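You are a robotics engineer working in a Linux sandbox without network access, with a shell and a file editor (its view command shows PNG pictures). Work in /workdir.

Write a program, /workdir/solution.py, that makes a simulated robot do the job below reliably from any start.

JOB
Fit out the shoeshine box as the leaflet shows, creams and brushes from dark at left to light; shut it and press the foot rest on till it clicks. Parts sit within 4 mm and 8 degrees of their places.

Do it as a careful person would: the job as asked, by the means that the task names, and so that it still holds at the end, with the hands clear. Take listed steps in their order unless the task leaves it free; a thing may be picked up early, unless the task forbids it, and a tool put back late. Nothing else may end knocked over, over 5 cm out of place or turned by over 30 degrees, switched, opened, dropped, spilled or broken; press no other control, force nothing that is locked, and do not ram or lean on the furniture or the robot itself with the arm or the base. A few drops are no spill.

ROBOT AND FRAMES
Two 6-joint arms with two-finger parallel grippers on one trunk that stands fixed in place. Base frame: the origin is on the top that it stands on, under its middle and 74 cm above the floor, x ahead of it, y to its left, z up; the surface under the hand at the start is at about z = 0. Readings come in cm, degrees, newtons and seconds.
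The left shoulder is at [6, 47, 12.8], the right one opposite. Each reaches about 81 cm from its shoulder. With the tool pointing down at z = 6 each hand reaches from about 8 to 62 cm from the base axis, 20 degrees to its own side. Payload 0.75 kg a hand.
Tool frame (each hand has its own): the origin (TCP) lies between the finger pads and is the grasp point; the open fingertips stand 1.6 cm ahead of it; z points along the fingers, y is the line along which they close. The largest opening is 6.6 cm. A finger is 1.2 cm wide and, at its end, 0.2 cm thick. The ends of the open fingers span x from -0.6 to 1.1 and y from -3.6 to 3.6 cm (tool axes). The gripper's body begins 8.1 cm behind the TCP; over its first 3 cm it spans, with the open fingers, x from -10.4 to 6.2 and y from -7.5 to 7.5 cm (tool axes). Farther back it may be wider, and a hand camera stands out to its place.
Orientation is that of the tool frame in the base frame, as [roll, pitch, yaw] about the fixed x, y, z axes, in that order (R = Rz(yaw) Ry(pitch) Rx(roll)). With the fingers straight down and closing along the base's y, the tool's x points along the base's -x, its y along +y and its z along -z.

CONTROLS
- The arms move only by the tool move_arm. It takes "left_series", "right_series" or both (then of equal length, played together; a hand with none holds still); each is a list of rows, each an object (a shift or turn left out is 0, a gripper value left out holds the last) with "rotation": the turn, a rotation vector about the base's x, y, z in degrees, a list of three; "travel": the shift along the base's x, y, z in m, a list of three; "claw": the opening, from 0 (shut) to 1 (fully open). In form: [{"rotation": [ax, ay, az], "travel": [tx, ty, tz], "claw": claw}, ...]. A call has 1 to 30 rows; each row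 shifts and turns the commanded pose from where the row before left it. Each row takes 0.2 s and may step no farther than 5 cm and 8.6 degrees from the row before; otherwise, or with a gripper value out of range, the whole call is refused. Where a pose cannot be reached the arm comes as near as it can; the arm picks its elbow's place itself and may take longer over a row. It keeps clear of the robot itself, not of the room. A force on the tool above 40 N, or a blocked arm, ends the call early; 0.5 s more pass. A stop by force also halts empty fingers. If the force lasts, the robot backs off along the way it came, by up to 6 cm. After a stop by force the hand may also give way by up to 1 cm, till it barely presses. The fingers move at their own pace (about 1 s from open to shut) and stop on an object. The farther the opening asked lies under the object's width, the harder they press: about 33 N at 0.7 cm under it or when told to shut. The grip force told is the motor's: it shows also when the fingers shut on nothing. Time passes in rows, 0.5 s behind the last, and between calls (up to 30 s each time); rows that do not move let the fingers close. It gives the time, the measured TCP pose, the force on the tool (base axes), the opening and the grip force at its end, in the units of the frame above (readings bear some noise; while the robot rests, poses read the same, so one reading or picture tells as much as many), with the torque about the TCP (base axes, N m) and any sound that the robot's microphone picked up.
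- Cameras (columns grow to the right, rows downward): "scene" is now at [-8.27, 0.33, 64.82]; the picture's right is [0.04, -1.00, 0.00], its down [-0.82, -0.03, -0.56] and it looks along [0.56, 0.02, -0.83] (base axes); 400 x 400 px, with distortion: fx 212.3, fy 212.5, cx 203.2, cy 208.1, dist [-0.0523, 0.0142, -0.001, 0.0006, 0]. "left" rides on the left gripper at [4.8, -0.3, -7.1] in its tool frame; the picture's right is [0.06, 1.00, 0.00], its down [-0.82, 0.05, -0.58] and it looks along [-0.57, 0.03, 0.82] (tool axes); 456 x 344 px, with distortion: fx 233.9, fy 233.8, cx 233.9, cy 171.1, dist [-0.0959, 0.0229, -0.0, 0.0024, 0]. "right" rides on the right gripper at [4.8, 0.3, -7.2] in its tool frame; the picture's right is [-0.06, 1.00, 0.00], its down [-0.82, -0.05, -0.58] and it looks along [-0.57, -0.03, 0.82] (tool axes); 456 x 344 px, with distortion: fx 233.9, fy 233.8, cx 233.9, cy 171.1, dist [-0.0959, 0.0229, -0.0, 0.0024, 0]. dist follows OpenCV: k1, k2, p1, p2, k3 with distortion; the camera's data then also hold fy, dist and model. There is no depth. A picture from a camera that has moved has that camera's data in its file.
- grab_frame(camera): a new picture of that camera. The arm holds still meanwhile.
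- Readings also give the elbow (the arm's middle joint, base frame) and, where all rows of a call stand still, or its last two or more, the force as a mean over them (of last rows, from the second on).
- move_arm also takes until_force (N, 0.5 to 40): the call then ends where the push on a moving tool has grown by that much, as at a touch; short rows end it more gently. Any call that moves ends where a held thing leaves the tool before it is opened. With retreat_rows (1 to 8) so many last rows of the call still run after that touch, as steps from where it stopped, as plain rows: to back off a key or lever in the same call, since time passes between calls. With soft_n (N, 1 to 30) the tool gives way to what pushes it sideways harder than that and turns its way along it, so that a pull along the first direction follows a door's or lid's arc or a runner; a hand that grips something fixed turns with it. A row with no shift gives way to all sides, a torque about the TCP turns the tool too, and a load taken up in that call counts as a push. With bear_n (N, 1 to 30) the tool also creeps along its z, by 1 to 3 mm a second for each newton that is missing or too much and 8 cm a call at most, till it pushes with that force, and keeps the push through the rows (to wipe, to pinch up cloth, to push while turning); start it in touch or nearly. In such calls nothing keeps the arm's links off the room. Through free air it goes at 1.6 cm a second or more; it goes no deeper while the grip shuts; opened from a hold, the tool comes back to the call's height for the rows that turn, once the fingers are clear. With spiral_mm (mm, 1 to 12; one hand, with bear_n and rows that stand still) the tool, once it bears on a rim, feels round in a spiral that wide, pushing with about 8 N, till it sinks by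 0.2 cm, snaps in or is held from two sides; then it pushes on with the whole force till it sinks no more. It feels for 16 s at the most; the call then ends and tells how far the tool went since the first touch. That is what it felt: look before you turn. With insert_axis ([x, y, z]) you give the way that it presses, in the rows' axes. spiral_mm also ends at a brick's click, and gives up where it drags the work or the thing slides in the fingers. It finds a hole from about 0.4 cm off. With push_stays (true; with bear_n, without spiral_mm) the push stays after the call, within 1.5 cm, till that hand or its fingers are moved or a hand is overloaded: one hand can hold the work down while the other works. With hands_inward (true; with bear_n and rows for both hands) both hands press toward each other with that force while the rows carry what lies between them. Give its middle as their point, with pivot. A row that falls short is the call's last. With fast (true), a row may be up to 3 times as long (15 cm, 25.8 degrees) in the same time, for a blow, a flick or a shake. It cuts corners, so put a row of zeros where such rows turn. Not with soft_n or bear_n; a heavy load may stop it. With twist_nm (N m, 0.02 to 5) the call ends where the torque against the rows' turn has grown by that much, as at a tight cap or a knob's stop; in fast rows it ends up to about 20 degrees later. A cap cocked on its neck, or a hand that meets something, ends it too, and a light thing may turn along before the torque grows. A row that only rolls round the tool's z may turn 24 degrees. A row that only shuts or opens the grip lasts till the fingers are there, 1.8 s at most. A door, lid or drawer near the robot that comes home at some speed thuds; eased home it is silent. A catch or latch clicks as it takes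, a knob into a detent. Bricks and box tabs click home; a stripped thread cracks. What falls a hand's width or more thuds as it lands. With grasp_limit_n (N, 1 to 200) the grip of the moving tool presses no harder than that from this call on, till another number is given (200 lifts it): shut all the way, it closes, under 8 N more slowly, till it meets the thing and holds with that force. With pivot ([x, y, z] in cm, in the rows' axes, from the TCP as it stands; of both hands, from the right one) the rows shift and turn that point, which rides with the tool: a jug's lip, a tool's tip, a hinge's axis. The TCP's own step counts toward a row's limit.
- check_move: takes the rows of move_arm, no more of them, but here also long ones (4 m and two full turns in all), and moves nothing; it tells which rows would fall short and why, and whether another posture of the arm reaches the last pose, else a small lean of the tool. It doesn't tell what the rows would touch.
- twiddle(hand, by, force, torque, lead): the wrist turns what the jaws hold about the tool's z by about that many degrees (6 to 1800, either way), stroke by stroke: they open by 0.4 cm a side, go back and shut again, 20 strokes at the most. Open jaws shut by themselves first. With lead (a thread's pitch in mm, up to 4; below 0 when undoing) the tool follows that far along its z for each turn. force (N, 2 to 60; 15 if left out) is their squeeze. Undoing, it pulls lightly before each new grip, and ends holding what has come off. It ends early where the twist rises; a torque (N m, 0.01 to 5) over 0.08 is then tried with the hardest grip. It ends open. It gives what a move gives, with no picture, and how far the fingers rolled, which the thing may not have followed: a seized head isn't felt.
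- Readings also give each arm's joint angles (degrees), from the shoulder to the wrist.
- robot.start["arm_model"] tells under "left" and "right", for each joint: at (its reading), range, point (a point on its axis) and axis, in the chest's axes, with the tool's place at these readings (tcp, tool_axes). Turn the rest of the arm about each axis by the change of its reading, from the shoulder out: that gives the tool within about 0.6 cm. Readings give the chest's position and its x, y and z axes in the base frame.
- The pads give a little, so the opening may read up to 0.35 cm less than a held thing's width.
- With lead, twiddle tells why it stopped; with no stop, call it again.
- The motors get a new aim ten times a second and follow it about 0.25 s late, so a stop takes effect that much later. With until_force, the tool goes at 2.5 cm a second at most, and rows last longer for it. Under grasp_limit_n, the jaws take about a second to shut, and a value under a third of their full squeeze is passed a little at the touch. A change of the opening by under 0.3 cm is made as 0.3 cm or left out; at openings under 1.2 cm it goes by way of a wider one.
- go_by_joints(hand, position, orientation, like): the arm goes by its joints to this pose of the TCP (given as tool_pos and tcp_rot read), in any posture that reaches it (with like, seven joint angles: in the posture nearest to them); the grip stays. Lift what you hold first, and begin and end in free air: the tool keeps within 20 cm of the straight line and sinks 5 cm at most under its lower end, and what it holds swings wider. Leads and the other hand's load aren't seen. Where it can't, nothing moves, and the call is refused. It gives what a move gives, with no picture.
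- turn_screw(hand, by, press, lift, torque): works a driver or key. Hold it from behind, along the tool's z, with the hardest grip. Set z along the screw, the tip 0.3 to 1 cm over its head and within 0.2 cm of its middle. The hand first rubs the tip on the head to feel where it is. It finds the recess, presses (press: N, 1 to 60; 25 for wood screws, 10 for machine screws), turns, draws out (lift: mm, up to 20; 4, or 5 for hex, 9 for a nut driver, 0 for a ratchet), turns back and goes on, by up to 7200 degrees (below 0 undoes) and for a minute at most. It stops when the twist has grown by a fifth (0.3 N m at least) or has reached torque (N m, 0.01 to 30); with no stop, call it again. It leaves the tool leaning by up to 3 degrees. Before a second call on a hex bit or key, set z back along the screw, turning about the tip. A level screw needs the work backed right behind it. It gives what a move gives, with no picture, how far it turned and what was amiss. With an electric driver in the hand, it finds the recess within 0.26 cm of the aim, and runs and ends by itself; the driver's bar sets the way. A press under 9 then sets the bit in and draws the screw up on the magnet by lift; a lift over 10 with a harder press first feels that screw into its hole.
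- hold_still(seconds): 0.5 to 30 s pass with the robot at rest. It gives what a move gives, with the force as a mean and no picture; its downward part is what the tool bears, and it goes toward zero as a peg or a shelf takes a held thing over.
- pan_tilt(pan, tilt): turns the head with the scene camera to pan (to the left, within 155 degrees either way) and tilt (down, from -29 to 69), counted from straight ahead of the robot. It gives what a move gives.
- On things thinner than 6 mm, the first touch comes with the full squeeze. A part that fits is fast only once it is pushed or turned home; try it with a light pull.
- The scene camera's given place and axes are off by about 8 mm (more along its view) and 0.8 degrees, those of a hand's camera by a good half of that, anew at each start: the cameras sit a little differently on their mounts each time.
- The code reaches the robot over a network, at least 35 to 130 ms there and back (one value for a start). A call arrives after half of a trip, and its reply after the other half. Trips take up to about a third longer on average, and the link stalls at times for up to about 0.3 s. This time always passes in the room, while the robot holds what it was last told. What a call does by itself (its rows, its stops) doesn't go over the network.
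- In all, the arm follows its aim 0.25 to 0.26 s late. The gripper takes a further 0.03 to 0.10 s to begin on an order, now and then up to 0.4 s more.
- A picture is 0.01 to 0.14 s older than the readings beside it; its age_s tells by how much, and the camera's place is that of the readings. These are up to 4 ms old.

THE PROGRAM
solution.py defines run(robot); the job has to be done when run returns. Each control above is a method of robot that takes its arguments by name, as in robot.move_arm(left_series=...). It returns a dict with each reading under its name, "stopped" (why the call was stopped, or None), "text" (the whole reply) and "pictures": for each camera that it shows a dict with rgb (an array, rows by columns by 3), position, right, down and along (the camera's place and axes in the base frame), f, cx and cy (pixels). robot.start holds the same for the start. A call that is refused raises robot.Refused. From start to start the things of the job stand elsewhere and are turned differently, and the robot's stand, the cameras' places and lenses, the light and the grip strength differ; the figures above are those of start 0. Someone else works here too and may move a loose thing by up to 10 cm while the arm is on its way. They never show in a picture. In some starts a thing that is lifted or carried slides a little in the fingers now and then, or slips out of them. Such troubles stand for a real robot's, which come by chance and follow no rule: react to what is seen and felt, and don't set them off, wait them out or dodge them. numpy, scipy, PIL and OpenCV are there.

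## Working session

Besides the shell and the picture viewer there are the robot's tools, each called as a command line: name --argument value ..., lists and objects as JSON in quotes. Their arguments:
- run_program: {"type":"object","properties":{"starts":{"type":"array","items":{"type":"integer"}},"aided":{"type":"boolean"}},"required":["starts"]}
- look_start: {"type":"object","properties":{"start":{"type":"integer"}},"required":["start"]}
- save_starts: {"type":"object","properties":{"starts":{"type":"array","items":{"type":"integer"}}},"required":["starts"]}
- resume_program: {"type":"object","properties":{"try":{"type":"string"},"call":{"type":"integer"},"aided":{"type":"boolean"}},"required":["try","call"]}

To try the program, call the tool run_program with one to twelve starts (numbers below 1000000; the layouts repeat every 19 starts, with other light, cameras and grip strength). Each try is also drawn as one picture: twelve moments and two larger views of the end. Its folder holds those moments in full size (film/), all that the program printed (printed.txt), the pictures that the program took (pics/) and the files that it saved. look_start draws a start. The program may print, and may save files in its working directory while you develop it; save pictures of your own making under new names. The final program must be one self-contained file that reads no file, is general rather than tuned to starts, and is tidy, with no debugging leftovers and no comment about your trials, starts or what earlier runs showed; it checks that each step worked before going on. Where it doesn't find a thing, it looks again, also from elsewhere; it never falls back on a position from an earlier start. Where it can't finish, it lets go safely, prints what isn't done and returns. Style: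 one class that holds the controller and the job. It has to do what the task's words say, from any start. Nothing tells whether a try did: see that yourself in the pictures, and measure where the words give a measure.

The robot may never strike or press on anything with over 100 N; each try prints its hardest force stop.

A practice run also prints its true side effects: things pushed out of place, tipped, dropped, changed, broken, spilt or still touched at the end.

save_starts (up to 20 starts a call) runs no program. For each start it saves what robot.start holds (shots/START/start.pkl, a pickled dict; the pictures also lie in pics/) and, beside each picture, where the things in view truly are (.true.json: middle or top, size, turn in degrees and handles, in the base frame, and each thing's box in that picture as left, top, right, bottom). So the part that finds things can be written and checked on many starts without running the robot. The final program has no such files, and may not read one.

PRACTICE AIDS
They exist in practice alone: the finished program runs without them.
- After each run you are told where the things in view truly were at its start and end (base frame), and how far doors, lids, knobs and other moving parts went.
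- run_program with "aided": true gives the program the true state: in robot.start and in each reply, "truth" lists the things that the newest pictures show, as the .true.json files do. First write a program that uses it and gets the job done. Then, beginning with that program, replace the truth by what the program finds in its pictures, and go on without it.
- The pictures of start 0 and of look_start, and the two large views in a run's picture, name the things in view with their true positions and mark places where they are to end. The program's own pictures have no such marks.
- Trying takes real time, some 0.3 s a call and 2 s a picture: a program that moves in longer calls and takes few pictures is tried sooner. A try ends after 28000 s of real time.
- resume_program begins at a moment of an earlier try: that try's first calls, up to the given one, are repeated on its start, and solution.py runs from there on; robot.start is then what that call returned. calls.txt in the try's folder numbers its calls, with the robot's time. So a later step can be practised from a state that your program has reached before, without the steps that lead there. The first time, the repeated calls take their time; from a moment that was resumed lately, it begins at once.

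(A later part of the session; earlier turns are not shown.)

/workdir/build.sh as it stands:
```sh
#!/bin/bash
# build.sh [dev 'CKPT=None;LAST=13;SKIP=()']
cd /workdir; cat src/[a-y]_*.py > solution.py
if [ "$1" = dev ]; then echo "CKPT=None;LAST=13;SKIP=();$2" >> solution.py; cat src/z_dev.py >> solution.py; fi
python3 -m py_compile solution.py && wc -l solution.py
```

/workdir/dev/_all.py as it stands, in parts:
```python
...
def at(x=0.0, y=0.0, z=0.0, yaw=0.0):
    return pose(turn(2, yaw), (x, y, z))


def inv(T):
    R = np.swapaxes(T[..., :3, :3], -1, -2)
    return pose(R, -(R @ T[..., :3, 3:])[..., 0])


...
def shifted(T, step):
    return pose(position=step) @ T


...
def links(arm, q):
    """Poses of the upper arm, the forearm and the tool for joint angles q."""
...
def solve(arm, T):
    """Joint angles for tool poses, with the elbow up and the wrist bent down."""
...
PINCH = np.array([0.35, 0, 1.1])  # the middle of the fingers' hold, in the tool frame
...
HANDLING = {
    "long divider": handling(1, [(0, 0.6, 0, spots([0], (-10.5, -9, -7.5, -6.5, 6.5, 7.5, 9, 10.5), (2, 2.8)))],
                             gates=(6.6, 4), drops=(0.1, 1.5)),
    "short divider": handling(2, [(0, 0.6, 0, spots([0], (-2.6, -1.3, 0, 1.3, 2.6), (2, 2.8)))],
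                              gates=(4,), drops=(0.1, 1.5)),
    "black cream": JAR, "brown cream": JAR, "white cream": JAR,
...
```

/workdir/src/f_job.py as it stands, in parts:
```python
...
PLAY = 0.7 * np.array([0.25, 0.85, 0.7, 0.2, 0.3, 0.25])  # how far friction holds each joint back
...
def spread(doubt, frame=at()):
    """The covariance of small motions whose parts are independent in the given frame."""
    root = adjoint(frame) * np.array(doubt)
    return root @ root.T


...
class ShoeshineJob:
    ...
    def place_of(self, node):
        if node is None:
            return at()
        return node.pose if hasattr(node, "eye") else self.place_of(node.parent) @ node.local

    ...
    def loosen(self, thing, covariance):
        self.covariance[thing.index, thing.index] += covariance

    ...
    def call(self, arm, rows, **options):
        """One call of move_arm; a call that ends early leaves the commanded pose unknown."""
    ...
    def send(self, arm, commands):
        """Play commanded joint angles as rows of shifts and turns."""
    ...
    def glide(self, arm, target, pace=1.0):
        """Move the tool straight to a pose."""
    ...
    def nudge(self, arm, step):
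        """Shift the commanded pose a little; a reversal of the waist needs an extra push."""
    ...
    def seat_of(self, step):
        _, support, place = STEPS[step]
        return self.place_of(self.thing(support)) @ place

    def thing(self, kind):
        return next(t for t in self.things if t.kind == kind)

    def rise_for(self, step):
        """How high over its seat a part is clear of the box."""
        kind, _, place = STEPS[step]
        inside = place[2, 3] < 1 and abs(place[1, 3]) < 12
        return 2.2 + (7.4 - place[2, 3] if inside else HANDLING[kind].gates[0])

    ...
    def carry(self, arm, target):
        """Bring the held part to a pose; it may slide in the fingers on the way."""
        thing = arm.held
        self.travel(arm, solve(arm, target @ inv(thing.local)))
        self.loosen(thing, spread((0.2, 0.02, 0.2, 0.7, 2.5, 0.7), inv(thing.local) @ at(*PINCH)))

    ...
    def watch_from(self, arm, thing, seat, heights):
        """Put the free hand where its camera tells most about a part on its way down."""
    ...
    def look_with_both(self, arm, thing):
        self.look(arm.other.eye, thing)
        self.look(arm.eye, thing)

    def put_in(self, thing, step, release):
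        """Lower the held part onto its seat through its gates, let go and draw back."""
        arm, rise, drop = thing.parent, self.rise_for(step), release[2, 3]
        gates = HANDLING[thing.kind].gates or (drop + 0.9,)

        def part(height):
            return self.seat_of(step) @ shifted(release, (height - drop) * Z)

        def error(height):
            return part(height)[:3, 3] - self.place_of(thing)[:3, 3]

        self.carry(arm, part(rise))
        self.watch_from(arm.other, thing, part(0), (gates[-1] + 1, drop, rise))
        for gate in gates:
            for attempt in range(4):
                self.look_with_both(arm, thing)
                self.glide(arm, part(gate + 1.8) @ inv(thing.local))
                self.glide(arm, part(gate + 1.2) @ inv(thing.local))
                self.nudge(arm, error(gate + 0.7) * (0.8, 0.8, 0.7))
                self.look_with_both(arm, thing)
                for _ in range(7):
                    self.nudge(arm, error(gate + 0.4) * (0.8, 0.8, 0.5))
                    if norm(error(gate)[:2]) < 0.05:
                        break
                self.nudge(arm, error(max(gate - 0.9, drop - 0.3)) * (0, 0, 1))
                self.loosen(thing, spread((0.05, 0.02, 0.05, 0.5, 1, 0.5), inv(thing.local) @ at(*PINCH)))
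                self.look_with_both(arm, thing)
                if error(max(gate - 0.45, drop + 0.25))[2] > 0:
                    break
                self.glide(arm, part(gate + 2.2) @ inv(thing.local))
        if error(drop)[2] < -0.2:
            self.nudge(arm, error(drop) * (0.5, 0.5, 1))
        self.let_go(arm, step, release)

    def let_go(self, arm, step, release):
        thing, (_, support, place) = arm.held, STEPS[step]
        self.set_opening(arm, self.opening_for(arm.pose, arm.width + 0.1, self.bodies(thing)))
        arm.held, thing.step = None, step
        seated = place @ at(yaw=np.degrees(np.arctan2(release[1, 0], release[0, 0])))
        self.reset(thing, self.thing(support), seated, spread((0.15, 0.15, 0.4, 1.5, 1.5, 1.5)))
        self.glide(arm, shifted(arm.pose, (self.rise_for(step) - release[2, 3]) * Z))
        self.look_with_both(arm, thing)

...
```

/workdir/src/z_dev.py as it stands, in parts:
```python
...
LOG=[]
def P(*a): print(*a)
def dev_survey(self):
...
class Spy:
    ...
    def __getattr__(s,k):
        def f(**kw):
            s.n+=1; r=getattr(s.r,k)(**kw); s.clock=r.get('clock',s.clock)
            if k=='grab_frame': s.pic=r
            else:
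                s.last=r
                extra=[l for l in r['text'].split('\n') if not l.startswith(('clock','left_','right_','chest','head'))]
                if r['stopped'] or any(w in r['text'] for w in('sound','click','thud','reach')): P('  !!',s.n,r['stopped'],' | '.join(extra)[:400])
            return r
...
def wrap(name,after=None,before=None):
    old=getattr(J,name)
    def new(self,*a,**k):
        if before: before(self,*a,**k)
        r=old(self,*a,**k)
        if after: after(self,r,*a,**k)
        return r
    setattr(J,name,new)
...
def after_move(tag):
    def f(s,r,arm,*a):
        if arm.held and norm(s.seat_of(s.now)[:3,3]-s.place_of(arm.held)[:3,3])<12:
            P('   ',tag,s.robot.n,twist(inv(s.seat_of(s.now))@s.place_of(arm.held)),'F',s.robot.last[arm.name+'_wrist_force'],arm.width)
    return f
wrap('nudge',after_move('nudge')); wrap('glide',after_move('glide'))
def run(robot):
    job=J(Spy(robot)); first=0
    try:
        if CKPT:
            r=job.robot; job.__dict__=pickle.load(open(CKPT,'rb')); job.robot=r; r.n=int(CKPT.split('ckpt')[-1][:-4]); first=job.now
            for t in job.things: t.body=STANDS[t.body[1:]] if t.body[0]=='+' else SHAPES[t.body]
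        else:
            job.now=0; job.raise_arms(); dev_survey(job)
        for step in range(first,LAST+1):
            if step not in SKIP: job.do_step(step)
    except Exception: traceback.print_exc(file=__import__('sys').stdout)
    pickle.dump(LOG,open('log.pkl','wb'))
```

```bash
cd /workdir && python3 - <<'E'
import re
s=open('src/f_job.py').read()
a=s.index("    def put_in(self, thing, step, release):"); b=s.index("    def let_go(self")
s=s[:a]+'''    def put_in(self, thing, step, release):
        """Lower the held part onto its seat through its gates, let go and draw back."""
        arm, rise, drop = thing.parent, self.rise_for(step), release[2, 3]
        gates = HANDLING[thing.kind].gates or (drop + 0.9,)
        self.carry(arm, self.seat_of(step) @ shifted(release, (rise - drop) * Z))
        self.watch_from(arm.other, thing, self.seat_of(step) @ shifted(release, -drop * Z), (gates[-1] + 1, drop, rise))
        self.lower(thing, step, release)

    def feel_in(self, arm, push, spiral):
        self.call(arm, [{}] * 2, bear_n=push, spiral_mm=spiral, insert_axis=[0, 0, -1])
        arm.command = arm.reading + arm.lead + arm.side * PLAY

    def wiggle(self, arm, radius, down):
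        angles = np.radians(np.arange(1, 19) * 60)
        steps = np.c_[np.cos(angles), np.sin(angles), angles * 0] * radius * np.minimum(1, np.minimum(np.arange(1, 19) / 3, np.arange(17, -1, -1) / 5))[:, None]
        steps[:, 2] = -down * np.minimum(np.arange(1, 19) / 10, 1)
        self.send(arm, solve(arm, shifted(links(arm, arm.command)[2], steps)))

    def lower(self, thing, step, release):
        arm, drop = thing.parent, release[2, 3]
        gates = HANDLING[thing.kind].gates or (drop + 0.9,)

        def part(height):
            return self.seat_of(step) @ shifted(release, (height - drop) * Z)

        def error(height):
            return part(height)[:3, 3] - self.place_of(thing)[:3, 3]

        for gate in gates:
            for attempt in range(4):
                self.look_with_both(arm, thing)
                self.glide(arm, part(gate + 1.8) @ inv(thing.local))
                self.glide(arm, part(gate + 1.2) @ inv(thing.local))
                self.look_with_both(arm, thing)
                self.nudge(arm, error(gate + 0.6) * (0.8, 0.8, 0.7))
                if gate != gates[-1]:
                    self.nudge(arm, error(gate - 0.9) * (0.7, 0.7, 1))
                elif MODE() == 0:
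                    self.feel_in(arm, 6, 3)
                else:
                    self.nudge(arm, error(gate - 0.1) * (0.7, 0.7, 1))
                    for radius in (0.35, 0.45, 0.55):
                        if error(gate - 0.8)[2] < 0:
                            self.wiggle(arm, radius, 0.6 if radius < 0.4 else 0.2)
                self.loosen(thing, spread((0.05, 0.02, 0.05, 0.5, 2, 0.5), inv(thing.local) @ at(*PINCH)))
                self.look_with_both(arm, thing)
                if error(max(gate - 0.6, drop + 0.25))[2] > 0:
                    break
                self.glide(arm, part(gate + 2.2) @ inv(thing.local))
        if error(drop)[2] < -0.2:
            self.nudge(arm, error(drop) * (0.5, 0.5, 1))
            self.look_with_both(arm, thing)
        self.let_go(arm, step, release)

'''+s[b:]
open('src/f_job.py','w').write(s)
d=open('src/z_dev.py').read()
d=d.replace("wrap('nudge',after_move('nudge'));","def MODE(): return int(os.getcwd().split('start')[-1])%2\nwrap('feel_in',after_move('feel')); wrap('wiggle',after_move('wiggle')); wrap('nudge',after_move('nudge'));")
d=d.replace("if r['stopped'] or any(","if r['stopped'] or 'bear_n' in kw or any(")
d=d.replace("    pickle.dump(LOG,open('log.pkl','wb'))","    pickle.dump(LOG,open('log.pkl','wb')); OUT.close()")
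d=d.replace("def P(*a): print(*a)","OUT=open('dev.txt','w',buffering=1)\ndef P(*a): print(*a,file=OUT)")
d=d.replace("traceback.print_exc(file=__import__('sys').stdout)","traceback.print_exc(file=OUT); print(traceback.format_exc()[-200:])")
open('src/z_dev.py','w').write(d)
E
sed -i 's/^_P=P/_P=print/' dev/dry.py; ./build.sh dev 'LAST=3'
```

```text
1429 solution.py
```

run_program --starts '[0,1,2,3]' --aided true

```text
start 0: the program ran to its end; ended at 104 s after 72 calls; force stops 0; side effects: shine long is still touched; picture: runs/013_start0/film.png
truly, at the start (base frame, cm): long divider middle [63.0, -1.0, 2.9], turned 90.0 degrees; short divider middle [39.0, 21.0, 2.9], turned 90.0 degrees; short divider middle [39.0, 26.0, 2.9], turned 90.0 degrees; short divider middle [39.0, 31.0, 2.9], turned 90.0 degrees; black shoe cream middle [49.0, 30.5, 3.5], turned 90.0 degrees; brown shoe cream middle [49.0, 38.5, 3.5], turned 90.0 degrees; white shoe cream middle [49.0, 22.5, 3.5], turned 90.0 degrees; black shine brush middle [63.2, 37.5, 2.6], turned 90.0 degrees; cream shine brush middle [56.0, 37.5, 2.6], turned 90.0 degrees; round dauber middle [56.5, 21.0, 5.5], turned 90.0 degrees; round dauber middle [56.5, 27.0, 5.5], turned 90.0 degrees; shoe horn middle [39.0, 39.0, 6.2], turned 90.0 degrees; shoeshine lid middle [50.5, -29.8, 3.7], turned 180.0 degrees; foot rest middle [63.3, 23.1, 2.3], turned 90.0 degrees; shoeshine box leaflet middle [19.7, 5.7, 13.3], turned 84.0 degrees; shoeshine box middle [47.0, -0.2, 4.6], turned 90.0 degrees
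truly, at the end (base frame, cm): long divider middle [46.8, -0.4, 3.7], turned 91.0 degrees; short divider middle [39.0, 21.0, 2.9], turned 90.0 degrees; short divider middle [39.0, 26.0, 2.9], turned 90.0 degrees; short divider middle [39.0, 31.0, 2.9], turned 90.0 degrees; black shoe cream middle [49.0, 30.5, 3.5], turned 90.0 degrees; brown shoe cream middle [49.0, 38.5, 3.5], turned 90.0 degrees; white shoe cream middle [49.0, 22.5, 3.5], turned 90.0 degrees; black shine brush middle [63.2, 37.5, 2.6], turned 90.0 degrees; cream shine brush middle [56.0, 37.5, 2.6], turned 90.0 degrees; round dauber middle [56.5, 21.0, 5.5], turned 90.0 degrees; round dauber middle [56.5, 27.0, 5.5], turned 90.0 degrees; shoe horn middle [39.0, 39.0, 6.2], turned 90.0 degrees; shoeshine lid middle [50.5, -29.8, 3.7], turned 180.0 degrees; foot rest middle [63.3, 23.1, 2.3], turned 90.0 degrees; blue work board middle [50.5, 4.0, 1.6], turned 90.0 degrees; shoeshine box middle [46.8, 0.0, 4.6], turned 91.0 degrees
ly['stopped'] or 'out of reach'}")
RuntimeError: the left arm was stopped: stopped in row 2 (left hand): it sank and bears again, or is held from two sides; the commanded pose is now the measured one

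start 1: the program ran to its end; ended at 387 s after 277 calls; force stops 0; side effects: none; picture: runs/013_start1/film.png
truly, at the start (base frame, cm): long divider middle [63.0, -1.0, 2.9], turned 90.0 degrees; short divider middle [39.0, 21.0, 2.9], turned 90.0 degrees; short divider middle [39.0, 26.0, 2.9], turned 90.0 degrees; short divider middle [39.0, 31.0, 2.9], turned 90.0 degrees; black shoe cream middle [49.0, 30.5, 3.5], turned 90.0 degrees; brown shoe cream middle [49.0, 38.5, 3.5], turned 90.0 degrees; white shoe cream middle [49.0, 22.5, 3.5], turned 90.0 degrees; black shine brush middle [63.2, 37.5, 2.6], turned 90.0 degrees; cream shine brush middle [56.0, 37.5, 2.6], turned 90.0 degrees; round dauber middle [56.5, 21.0, 5.5], turned 90.0 degrees; round dauber middle [56.5, 27.0, 5.5], turned 90.0 degrees; shoe horn middle [39.0, 39.0, 6.2], turned 90.0 degrees; shoeshine lid middle [50.5, -29.8, 3.7], turned 180.0 degrees; foot rest middle [63.3, 23.1, 2.3], turned 90.0 degrees; shoeshine box middle [47.0, -0.2, 4.6], turned 90.0 degrees; shoeshine box leaflet middle [19.6, 9.7, 13.3], turned 87.0 degrees
truly, at the end (base frame, cm): long divider middle [46.8, -0.4, 3.7], turned 90.0 degrees; short divider middle [42.9, -4.4, 3.7], turned -90.0 degrees; short divider middle [43.0, 3.6, 3.7], turned 90.0 degrees; short divider middle [50.8, -0.4, 3.7], turned 90.0 degrees; black shoe cream middle [49.0, 30.5, 3.5], turned 90.0 degrees; brown shoe cream middle [49.0, 38.5, 3.5], turned 90.0 degrees; white shoe cream middle [49.0, 22.5, 3.5], turned 90.0 degrees; black shine brush middle [63.2, 37.5, 2.6], turned 90.0 degrees; cream shine brush middle [56.0, 37.5, 2.6], turned 90.0 degrees; round dauber middle [56.5, 21.0,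 5.5], turned 90.0 degrees; shoe horn middle [39.0, 39.0, 6.2], turned 90.0 degrees; shoeshine lid middle [50.5, -29.8, 3.7], turned 180.0 degrees; foot rest middle [63.3, 23.1, 2.3], turned 90.0 degrees; shoeshine box middle [46.9, -0.1, 4.6], turned 90.0 degrees; blue work board middle [50.5, 4.0, 1.6], turned 90.0 degrees; shoeshine box leaflet middle [19.6, 9.7, 13.3], turned 87.0 degrees

start 2: the program ran to its end; ended at 92 s after 61 calls; force stops 0; side effects: shine long is still touched; picture: runs/013_start2/film.png
truly, at the start (base frame, cm): long divider middle [63.0, -1.0, 2.9], turned 90.0 degrees; short divider middle [39.0, 21.0, 2.9], turned 90.0 degrees; short divider middle [39.0, 26.0, 2.9], turned 90.0 degrees; short divider middle [39.0, 31.0, 2.9], turned 90.0 degrees; black shoe cream middle [49.0, 30.5, 3.5], turned 90.0 degrees; brown shoe cream middle [49.0, 38.5, 3.5], turned 90.0 degrees; white shoe cream middle [49.0, 22.5, 3.5], turned 90.0 degrees; black shine brush middle [63.2, 37.5, 2.6], turned 90.0 degrees; cream shine brush middle [56.0, 37.5, 2.6], turned 90.0 degrees; round dauber middle [56.5, 21.0, 5.5], turned 90.0 degrees; round dauber middle [56.5, 27.0, 5.5], turned 90.0 degrees; shoe horn middle [39.0, 39.0, 6.2], turned 90.0 degrees; shoeshine lid middle [50.5, -29.8, 3.7], turned 180.0 degrees; foot rest middle [63.3, 23.1, 2.3], turned 90.0 degrees; shoeshine box leaflet middle [20.1, -6.0, 13.3], turned 96.0 degrees; shoeshine box middle [47.0, -0.2, 4.6], turned 90.0 degrees
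truly, at the end (base frame, cm): long divider middle [47.0, -0.4, 3.7], turned 90.0 degrees; short divider middle [39.0, 21.0, 2.9], turned 90.0 degrees; short divider middle [39.0, 26.0, 2.9], turned 90.0 degrees; short divider middle [39.0, 31.0, 2.9], turned 90.0 degrees; black shoe cream middle [49.0, 30.5, 3.5], turned 90.0 degrees; brown shoe cream middle [49.0, 38.5, 3.5], turned 90.0 degrees; white shoe cream middle [49.0, 22.5, 3.5], turned 90.0 degrees; black shine brush middle [63.2, 37.5, 2.6], turned 90.0 degrees; cream shine brush middle [56.0, 37.5, 2.6], turned 90.0 degrees; round dauber middle [56.5, 21.0, 5.5], turned 90.0 degrees; round dauber middle [56.5, 27.0, 5.5], turned 90.0 degrees; shoe horn middle [39.0, 39.0, 6.2], turned 90.0 degrees; shoeshine lid middle [50.5, -29.8, 3.7], turned 180.0 degrees; foot rest middle [63.3, 23.1, 2.3], turned 90.0 degrees; blue work board middle [50.5, 4.0, 1.6], turned 90.0 degrees; shoeshine box middle [47.0, -0.2, 4.6], turned 90.0 degrees
ly['stopped'] or 'out of reach'}")
RuntimeError: the left arm was stopped: stopped in row 2 (left hand): it sank and bears again, or is held from two sides; the commanded pose is now the measured one

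start 3: the program ran to its end; ended at 381 s after 275 calls; force stops 0; side effects: none; picture: runs/013_start3/film.png
truly, at the start (base frame, cm): long divider middle [63.0, -1.0, 2.9], turned 90.0 degrees; short divider middle [39.0, 21.0, 2.9], turned 90.0 degrees; short divider middle [39.0, 26.0, 2.9], turned 90.0 degrees; short divider middle [39.0, 31.0, 2.9], turned 90.0 degrees; black shoe cream middle [49.0, 30.5, 3.5], turned 90.0 degrees; brown shoe cream middle [49.0, 38.5, 3.5], turned 90.0 degrees; white shoe cream middle [49.0, 22.5, 3.5], turned 90.0 degrees; black shine brush middle [63.2, 37.5, 2.6], turned 90.0 degrees; cream shine brush middle [56.0, 37.5, 2.6], turned 90.0 degrees; round dauber middle [56.5, 21.0, 5.5], turned 90.0 degrees; round dauber middle [56.5, 27.0, 5.5], turned 90.0 degrees; shoe horn middle [39.0, 39.0, 6.2], turned 90.0 degrees; shoeshine lid middle [50.5, -29.8, 3.7], turned 180.0 degrees; foot rest middle [63.3, 23.2, 2.3], turned 90.0 degrees; shoeshine box middle [47.0, -0.2, 4.6], turned 90.0 degrees; shoeshine box leaflet middle [19.4, 11.5, 13.3], turned 94.0 degrees
truly, at the end (base frame, cm): long divider middle [46.9, -0.5, 3.7], turned 90.0 degrees; short divider middle [43.0, -4.5, 3.7], turned -90.0 degrees; short divider middle [43.1, 3.5, 3.7], turned 89.0 degrees; short divider middle [50.9, -0.5, 3.7], turned 90.0 degrees; black shoe cream middle [49.0, 30.5, 3.5], turned 90.0 degrees; brown shoe cream middle [49.0, 38.5, 3.5], turned 90.0 degrees; white shoe cream middle [49.0, 22.5, 3.5], turned 90.0 degrees; black shine brush middle [63.2, 37.5, 2.6], turned 90.0 degrees; cream shine brush middle [56.0, 37.5, 2.6], turned 90.0 degrees; round dauber middle [56.5, 21.0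, 5.5], turned 90.0 degrees; round dauber middle [56.5, 27.0, 5.5], turned 90.0 degrees; shoe horn middle [39.0, 39.0, 6.2], turned 90.0 degrees; shoeshine lid middle [50.5, -29.8, 3.7], turned 180.0 degrees; foot rest middle [63.3, 23.2, 2.3], turned 90.0 degrees; shoeshine box middle [47.0, -0.2, 4.6], turned 90.0 degrees; blue work board middle [50.5, 4.0, 1.6], turned 90.0 degrees
```

```bash
cd /workdir; for s in 0 2; do grep -A22 ' put ' runs/013_start$s/dev.txt | grep -v 'look' | cut -c1-400; grep '!!' runs/013_start$s/dev.txt; tail -n 3 runs/013_start$s/calls.txt; done; for s in 1 3; do echo; echo S$s; grep -E 'STEP|nudge|wiggle|!!| put' runs/013_start$s/dev.txt | cut -c1-110; done
```

```text
 put left [0.  0.  0.1 0.  0.  0. ] p[47.   6.2  4.7] z[-0.01 -0.34 -0.94] cam[ 0.   0.9 -0.3] [-40.  42.  63. -17.  64.  57.]
    glide 46 [ 0.1  -0.07  8.43 -0.17 -0.2   0.12] F [-3.5, 2.1, 0.1] 0.49
    glide 47 [-0.06  0.1   7.15  0.23  0.18 -0.01] F [1.7, -1.1, 0.8] 0.49
    nudge 50 [-0.08  0.14  7.11  0.38  0.14 -0.05] F [-3.0, 2.4, -0.5] 0.49
    nudge 51 [ 0.25 -0.03  6.06  0.17 -0.25  0.4 ] F [1.0, -0.6, 1.9] 0.49
    glide 54 [-0.1   0.07  8.13  0.4   0.61 -0.11] F [0.0, -0.1, -1.5] 0.49
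    glide 57 [ 0.12 -0.09  8.53 -0.16 -0.12  0.16] F [6.7, -5.4, 0.5] 0.49
    glide 58 [ 0.08 -0.04  7.83 -0.06 -0.13  0.29] F [6.2, -5.6, 0.0] 0.49
    nudge 61 [ 0.09 -0.02  7.76 -0.26 -0.26  0.23] F [6.3, -4.8, 0.1] 0.49
    nudge 62 [-0.13  0.07  5.72 -0.25 -0.25 -0.06] F [5.7, -3.8, -0.1] 0.49
  !! 72 stopped in row 2 (left hand): it sank and bears again, or is held from two sides; the commanded pose is now the measured one left joints allow a turn about the tool's z of: [120.0, -230.0] | the left tool went since the first touch: [-0.35, 0.17, -2.91] | stopped in row 2 (left hand): it sank and bears again, or is held from two sides; the commanded pose is now the measured one
70 89.4 s grab_frame
71 90.5 s move_arm
72 104.1 s move_arm
 put left [0.  0.  0.1 0.  0.  0. ] p[46.9  6.   4.8] z[-0.01 -0.32 -0.95] cam[ 0.   0.9 -0.3] [-40.  42.  62. -16.  65.  56.]
    glide 46 [ 0.09 -0.03  8.17  0.5   0.11 -0.03] F [-5.5, 5.4, -2.7] 0.48
    glide 47 [ 0.14 -0.05  7.33  0.01  0.29  0.07] F [6.9, -6.3, 0.2] 0.48
    nudge 50 [ 0.16 -0.02  7.37 -0.1  -0.09 -0.13] F [5.9, -4.3, -0.2] 0.48
    nudge 51 [ 0.1   0.05  5.83 -0.29 -0.1   0.32] F [5.7, -6.2, 0.0] 0.48
    glide 56 [-0.03 -0.04  6.08 -0.32 -0.22 -0.16] F [-5.6, 4.2, -2.5] 0.48
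    glide 57 [ 0.01 -0.03  5.34 -0.12  0.06 -0.07] F [-0.9, 1.9, 0.3] 0.48
    nudge 60 [ 0.03  0.02  4.72  0.1   0.11 -0.52] F [-1.8, 1.0, -0.3] 0.48
  !! 61 stopped in row 2 (left hand): it sank and bears again, or is held from two sides; the commanded pose is now the measured one left joints allow a turn about the tool's z of: [110.0, -230.0] | the left tool went since the first touch: [-0.15, 0.1, -3.75] | stopped in row 2 (left hand): it sank and bears again, or is held from two sides; the commanded pose is now the measured one
Traceback (most recent call last):
  File "solution.py", line 1427, in run
    if step not in SKIP: job.do_step(step)
                         ~~~~~~~~~~~^^^^^^
59 81.6 s grab_frame
60 82.7 s move_arm
61 91.7 s move_arm

S1
STEP 0 long divider call 15 clock 27.1 cpu 2
 put left [0.  0.  0.1 0.  0.  0. ] p[46.9  6.   4.7] z[-0.   -0.34 -0.94] cam[ 0.   0.9 -0.3] [-40.  42.  64.
    nudge 53 [-0.03  0.14  6.95  0.06 -0.03  0.11] F [6.5, -5.6, 1.5] 0.48
    nudge 54 [ 0.04 -0.    6.43 -0.36 -0.42  0.33] F [4.7, -2.8, 4.6] 0.48
    nudge 64 [ 0.03  0.15  7.69 -0.07 -0.38 -0.21] F [4.9, -3.3, 1.0] 0.48
    nudge 65 [-0.05  0.    6.4  -0.59 -0.79 -0.54] F [3.5, -3.4, 0.5] 0.48
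    nudge 75 [0.08 0.11 7.33 0.18 0.36 0.24] F [0.7, -1.4, 0.9] 0.48
    nudge 76 [-0.04 -0.03  5.85 -0.27  0.09  0.4 ] F [1.4, -0.8, 2.2] 0.48
    nudge 85 [-0.    0.05  4.95 -0.28  0.07  0.23] F [5.4, -5.6, 0.9] 0.48
    nudge 86 [-0.12  0.03  4.25 -0.61 -0.09  0.18] F [4.7, -4.6, 1.4] 0.48
    wiggle 87 [-0.08  0.    4.07 -1.11 -0.67 -0.08] F [0.0, -0.4, -1.3] 0.48
    wiggle 88 [-0.06  0.08  3.69 -0.93 -0.41  0.05] F [1.5, -1.3, -1.4] 0.48
    wiggle 89 [-0.14  0.16  3.3  -0.74 -0.22  0.03] F [-0.2, -0.8, -2.4] 0.48
    nudge 92 [-0.05 -0.02  1.3  -0.21 -0.65  0.09] F [0.3, -0.7, 0.6] 0.48
STEP 1 short divider call 98 clock 115.6 cpu 8
 put right [  0.    0.    0.1   0.    0.  180. ] p[43.1 -4.4  4.6] z[ 0.17  0.   -0.99] cam[-1.   0.  -0.2] [5
    nudge 162 [  0.01   0.01   4.95   0.59   0.83 179.86] F [4.4, 4.2, 1.4] 0.48
    nudge 163 [  0.03  -0.04   4.25   0.28   1.15 179.81] F [4.1, 4.0, 2.0] 0.48
    wiggle 164 [ -0.03   0.04   3.44   0.59   1.46 179.78] F [-0.9, -2.8, -2.2] 0.48
    wiggle 165 [ -0.05   0.08   2.94   1.05   1.14 179.82] F [1.6, 0.7, -1.3] 0.48
    nudge 168 [   0.1    -0.04    1.48   -0.35   -1.96 -179.93] F [0.4, -2.4, 3.0] 0.48
STEP 2 short divider call 174 clock 238.0 cpu 14
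 put left [0.  0.  0.1 0.  0.  0. ] p[42.9  3.6  5.7] z[ 0.34  0.   -0.94] cam[-0.9  0.  -0.3] [-55.  40.  64.
    nudge 194 [ 0.    0.07  4.75  0.06 -0.45  0.1 ] F [3.8, -5.0, 0.0] 0.48
    nudge 195 [ 0.13 -0.23  4.09 -0.11 -0.19 -0.01] F [4.6, -5.2, 0.5] 0.48
    wiggle 196 [ 0.36 -0.36  4.03 -0.51  0.39  0.19] F [-1.4, 2.0, -0.8] 0.48
    wiggle 197 [ 0.4  -0.41  4.12 -0.71  0.48  0.24] F [-2.2, 3.0, -0.5] 0.48
    wiggle 198 [ 0.28 -0.23  3.97 -0.72  0.59  0.18] F [-3.6, 4.9, -0.8] 0.48
    nudge 208 [ 0.14  0.04  4.5  -0.12 -0.57 -0.48] F [1.9, -2.1, 2.0] 0.48
    nudge 209 [-0.06  0.04  4.28 -0.32 -0.19 -0.56] F [1.3, -0.2, 1.2] 0.48
    wiggle 210 [ 0.1   0.13  2.87  0.19 -0.74 -0.5 ] F [0.1, -0.4, -0.3] 0.48
    nudge 213 [-0.04 -0.1   1.08 -0.4  -0.46 -0.62] F [0.4, 1.2, 2.9] 0.48
STEP 3 short divider call 219 clock 302.3 cpu 18
 put right [0.  0.  1.5 0.  0.  0. ] p[48.9 -0.3  7.1] z[ 0.65  0.   -0.76] cam[-0.8 -0.  -0.7] [ 57.  47.  55
    nudge 252 [-0.05 -0.06  5.07 -0.49 -0.02 -0.7 ] F [-3.9, -5.2, 1.4] 0.48
    nudge 253 [ 0.27 -0.04  4.34 -0.8  -0.47 -0.79] F [0.5, -0.5, 0.9] 0.48
    wiggle 254 [ 0.44 -0.13  4.13 -1.5  -0.6  -0.44] F [-0.8, 0.5, 5.2] 0.48
    wiggle 255 [ 0.5  -0.18  4.11 -1.9  -0.81 -0.33] F [0.3, 0.7, 6.2] 0.48
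    wiggle 256 [ 0.62 -0.15  4.09 -2.01 -1.1  -0.16] F [0.2, 0.8, 6.4] 0.48
    nudge 266 [-0.11  0.04  5.03  0.02  0.24  0.26] F [-1.5, -2.6, 0.9] 0.48
    nudge 267 [ 0.18 -0.06  4.3  -0.28 -0.27  0.26] F [0.2, 1.2, 0.8] 0.48
    wiggle 268 [0.01 0.05 2.45 0.34 0.67 0.28] F [0.4, -0.7, -0.4] 0.48
    nudge 271 [ 0.08 -0.07  2.5   0.29  0.52  0.23] F [-2.5, 1.2, 3.0] 0.48

S3
STEP 0 long divider call 15 clock 27.7 cpu 2
 put left [0.  0.  0.1 0.  0.  0. ] p[47.1  6.1  4.9] z[-0.01 -0.33 -0.95] cam[ 0.   0.9 -0.3] [-40.  42.  62.
    nudge 52 [-0.07  0.03  7.19  0.06  0.    0.66] F [-3.5, 3.3, 0.2] 0.48
    nudge 53 [ 0.08 -0.05  6.31 -0.14 -0.49  0.71] F [1.8, 0.1, 1.0] 0.48
    nudge 63 [-0.08  0.15  7.32  0.32  0.16  0.05] F [5.7, -4.7, -0.8] 0.48
    nudge 64 [ 0.14 -0.08  6.42 -0.29 -0.33  0.26] F [3.9, -2.6, 1.2] 0.48
    nudge 74 [-0.16  0.04  7.09 -0.07  0.23  0.05] F [5.8, -6.1, 0.5] 0.48
    nudge 75 [-0.02  0.06  6.28 -0.41 -0.22 -0.49] F [5.1, -3.8, 0.1] 0.48
    nudge 85 [-0.07  0.1   7.25  0.33  0.03 -0.14] F [7.7, -4.9, 0.1] 0.48
    nudge 86 [-0.15  0.03  6.1   0.16 -0.17 -0.42] F [5.7, -4.0, 0.1] 0.48
    nudge 95 [-0.02 -0.1   5.07 -0.27 -0.13 -0.02] F [1.3, -0.8, 1.0] 0.48
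    nudge 96 [-0.13  0.02  3.8  -0.34  0.06 -0.1 ] F [2.6, -1.8, 2.6] 0.48
    wiggle 97 [-0.15  0.07  2.11 -0.02  0.62 -0.15] F [2.8, -3.9, 0.3] 0.48
    nudge 100 [-0.1   0.07  1.04  0.49  0.14  0.05] F [3.2, -3.7, 1.8] 0.48
STEP 1 short divider call 106 clock 118.2 cpu 9
 put right [  0.    0.    0.1   0.    0.  180. ] p[43.4 -4.6  5. ] z[ 0.16  0.02 -0.99] cam[-1.   0.  -0.2] [5
    nudge 170 [ -0.17   0.06   4.85  -1.15  -0.27 179.91] F [0.0, 0.2, 0.8] 0.48
    nudge 171 [ -0.03   0.02   4.07  -1.58   0.06 179.63] F [1.6, 0.7, 2.2] 0.48
    wiggle 172 [ -0.04   0.07   2.37  -0.14  -1.74 179.54] F [0.2, -1.7, -2.3] 0.48
    nudge 175 [  -0.01   -0.05    1.17    1.06    0.18 -179.98] F [0.5, -1.4, 2.1] 0.48
STEP 2 short divider call 181 clock 235.1 cpu 14
 put left [0.  0.  1.5 0.  0.  0. ] p[43.3  3.4  7.1] z[ 0.5  -0.01 -0.86] cam[-0.9  0.  -0.5] [-58.  37.  71.
    nudge 202 [ 0.16 -0.02  4.93  0.45 -0.39  0.52] F [0.3, 0.0, -1.2] 0.48
    nudge 203 [-0.15 -0.15  4.91 -0.09  0.47  0.53] F [0.2, -0.1, 0.9] 0.48
    wiggle 204 [-0.39 -0.02  4.12 -0.34  0.52  0.4 ] F [-1.0, 1.4, 1.6] 0.48
    wiggle 205 [-0.36  0.05  4.12 -0.43  0.55  0.58] F [-2.7, 3.4, 2.3] 0.48
    wiggle 206 [-0.45  0.02  4.12 -0.7   0.83  0.4 ] F [-2.3, 2.4, 2.1] 0.48
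    nudge 216 [ 0.02  0.05  4.73 -0.32  0.28 -0.13] F [0.7, -0.2, 1.0] 0.48
    nudge 217 [-0.04  0.02  4.21 -0.38  0.38 -0.25] F [0.1, 0.2, -0.1] 0.48
    wiggle 218 [ 0.09  0.1   2.6   0.07 -0.29 -0.22] F [0.3, 0.7, -1.4] 0.48
    nudge 221 [ 0.    0.03  2.42 -0.18 -0.21 -0.26] F [0.3, 0.8, 2.2] 0.48
STEP 3 short divider call 227 clock 304.1 cpu 19
 put right [0.  0.  1.5 0.  0.  0. ] p[49.4 -0.6  7. ] z[ 0.63 -0.01 -0.77] cam[-0.8 -0.  -0.6] [ 57.  48.  53
    nudge 263 [ 0.   -0.05  5.08 -0.2   0.51 -0.09] F [3.2, 3.9, 1.6] 0.48
    nudge 264 [-0.01 -0.05  4.02 -0.42  0.14 -0.02] F [2.4, 4.5, 0.3] 0.48
    wiggle 265 [-0.15  0.02  3.35 -0.43  0.07 -0.18] F [-0.2, -1.4, -1.4] 0.48
    wiggle 266 [-0.17  0.06  3.04 -0.52  0.07 -0.2 ] F [-0.6, -0.6, -2.3] 0.48
    nudge 269 [-0.06 -0.12  2.89 -1.13 -0.22 -0.49] F [-2.0, 0.1, 4.6] 0.48
```

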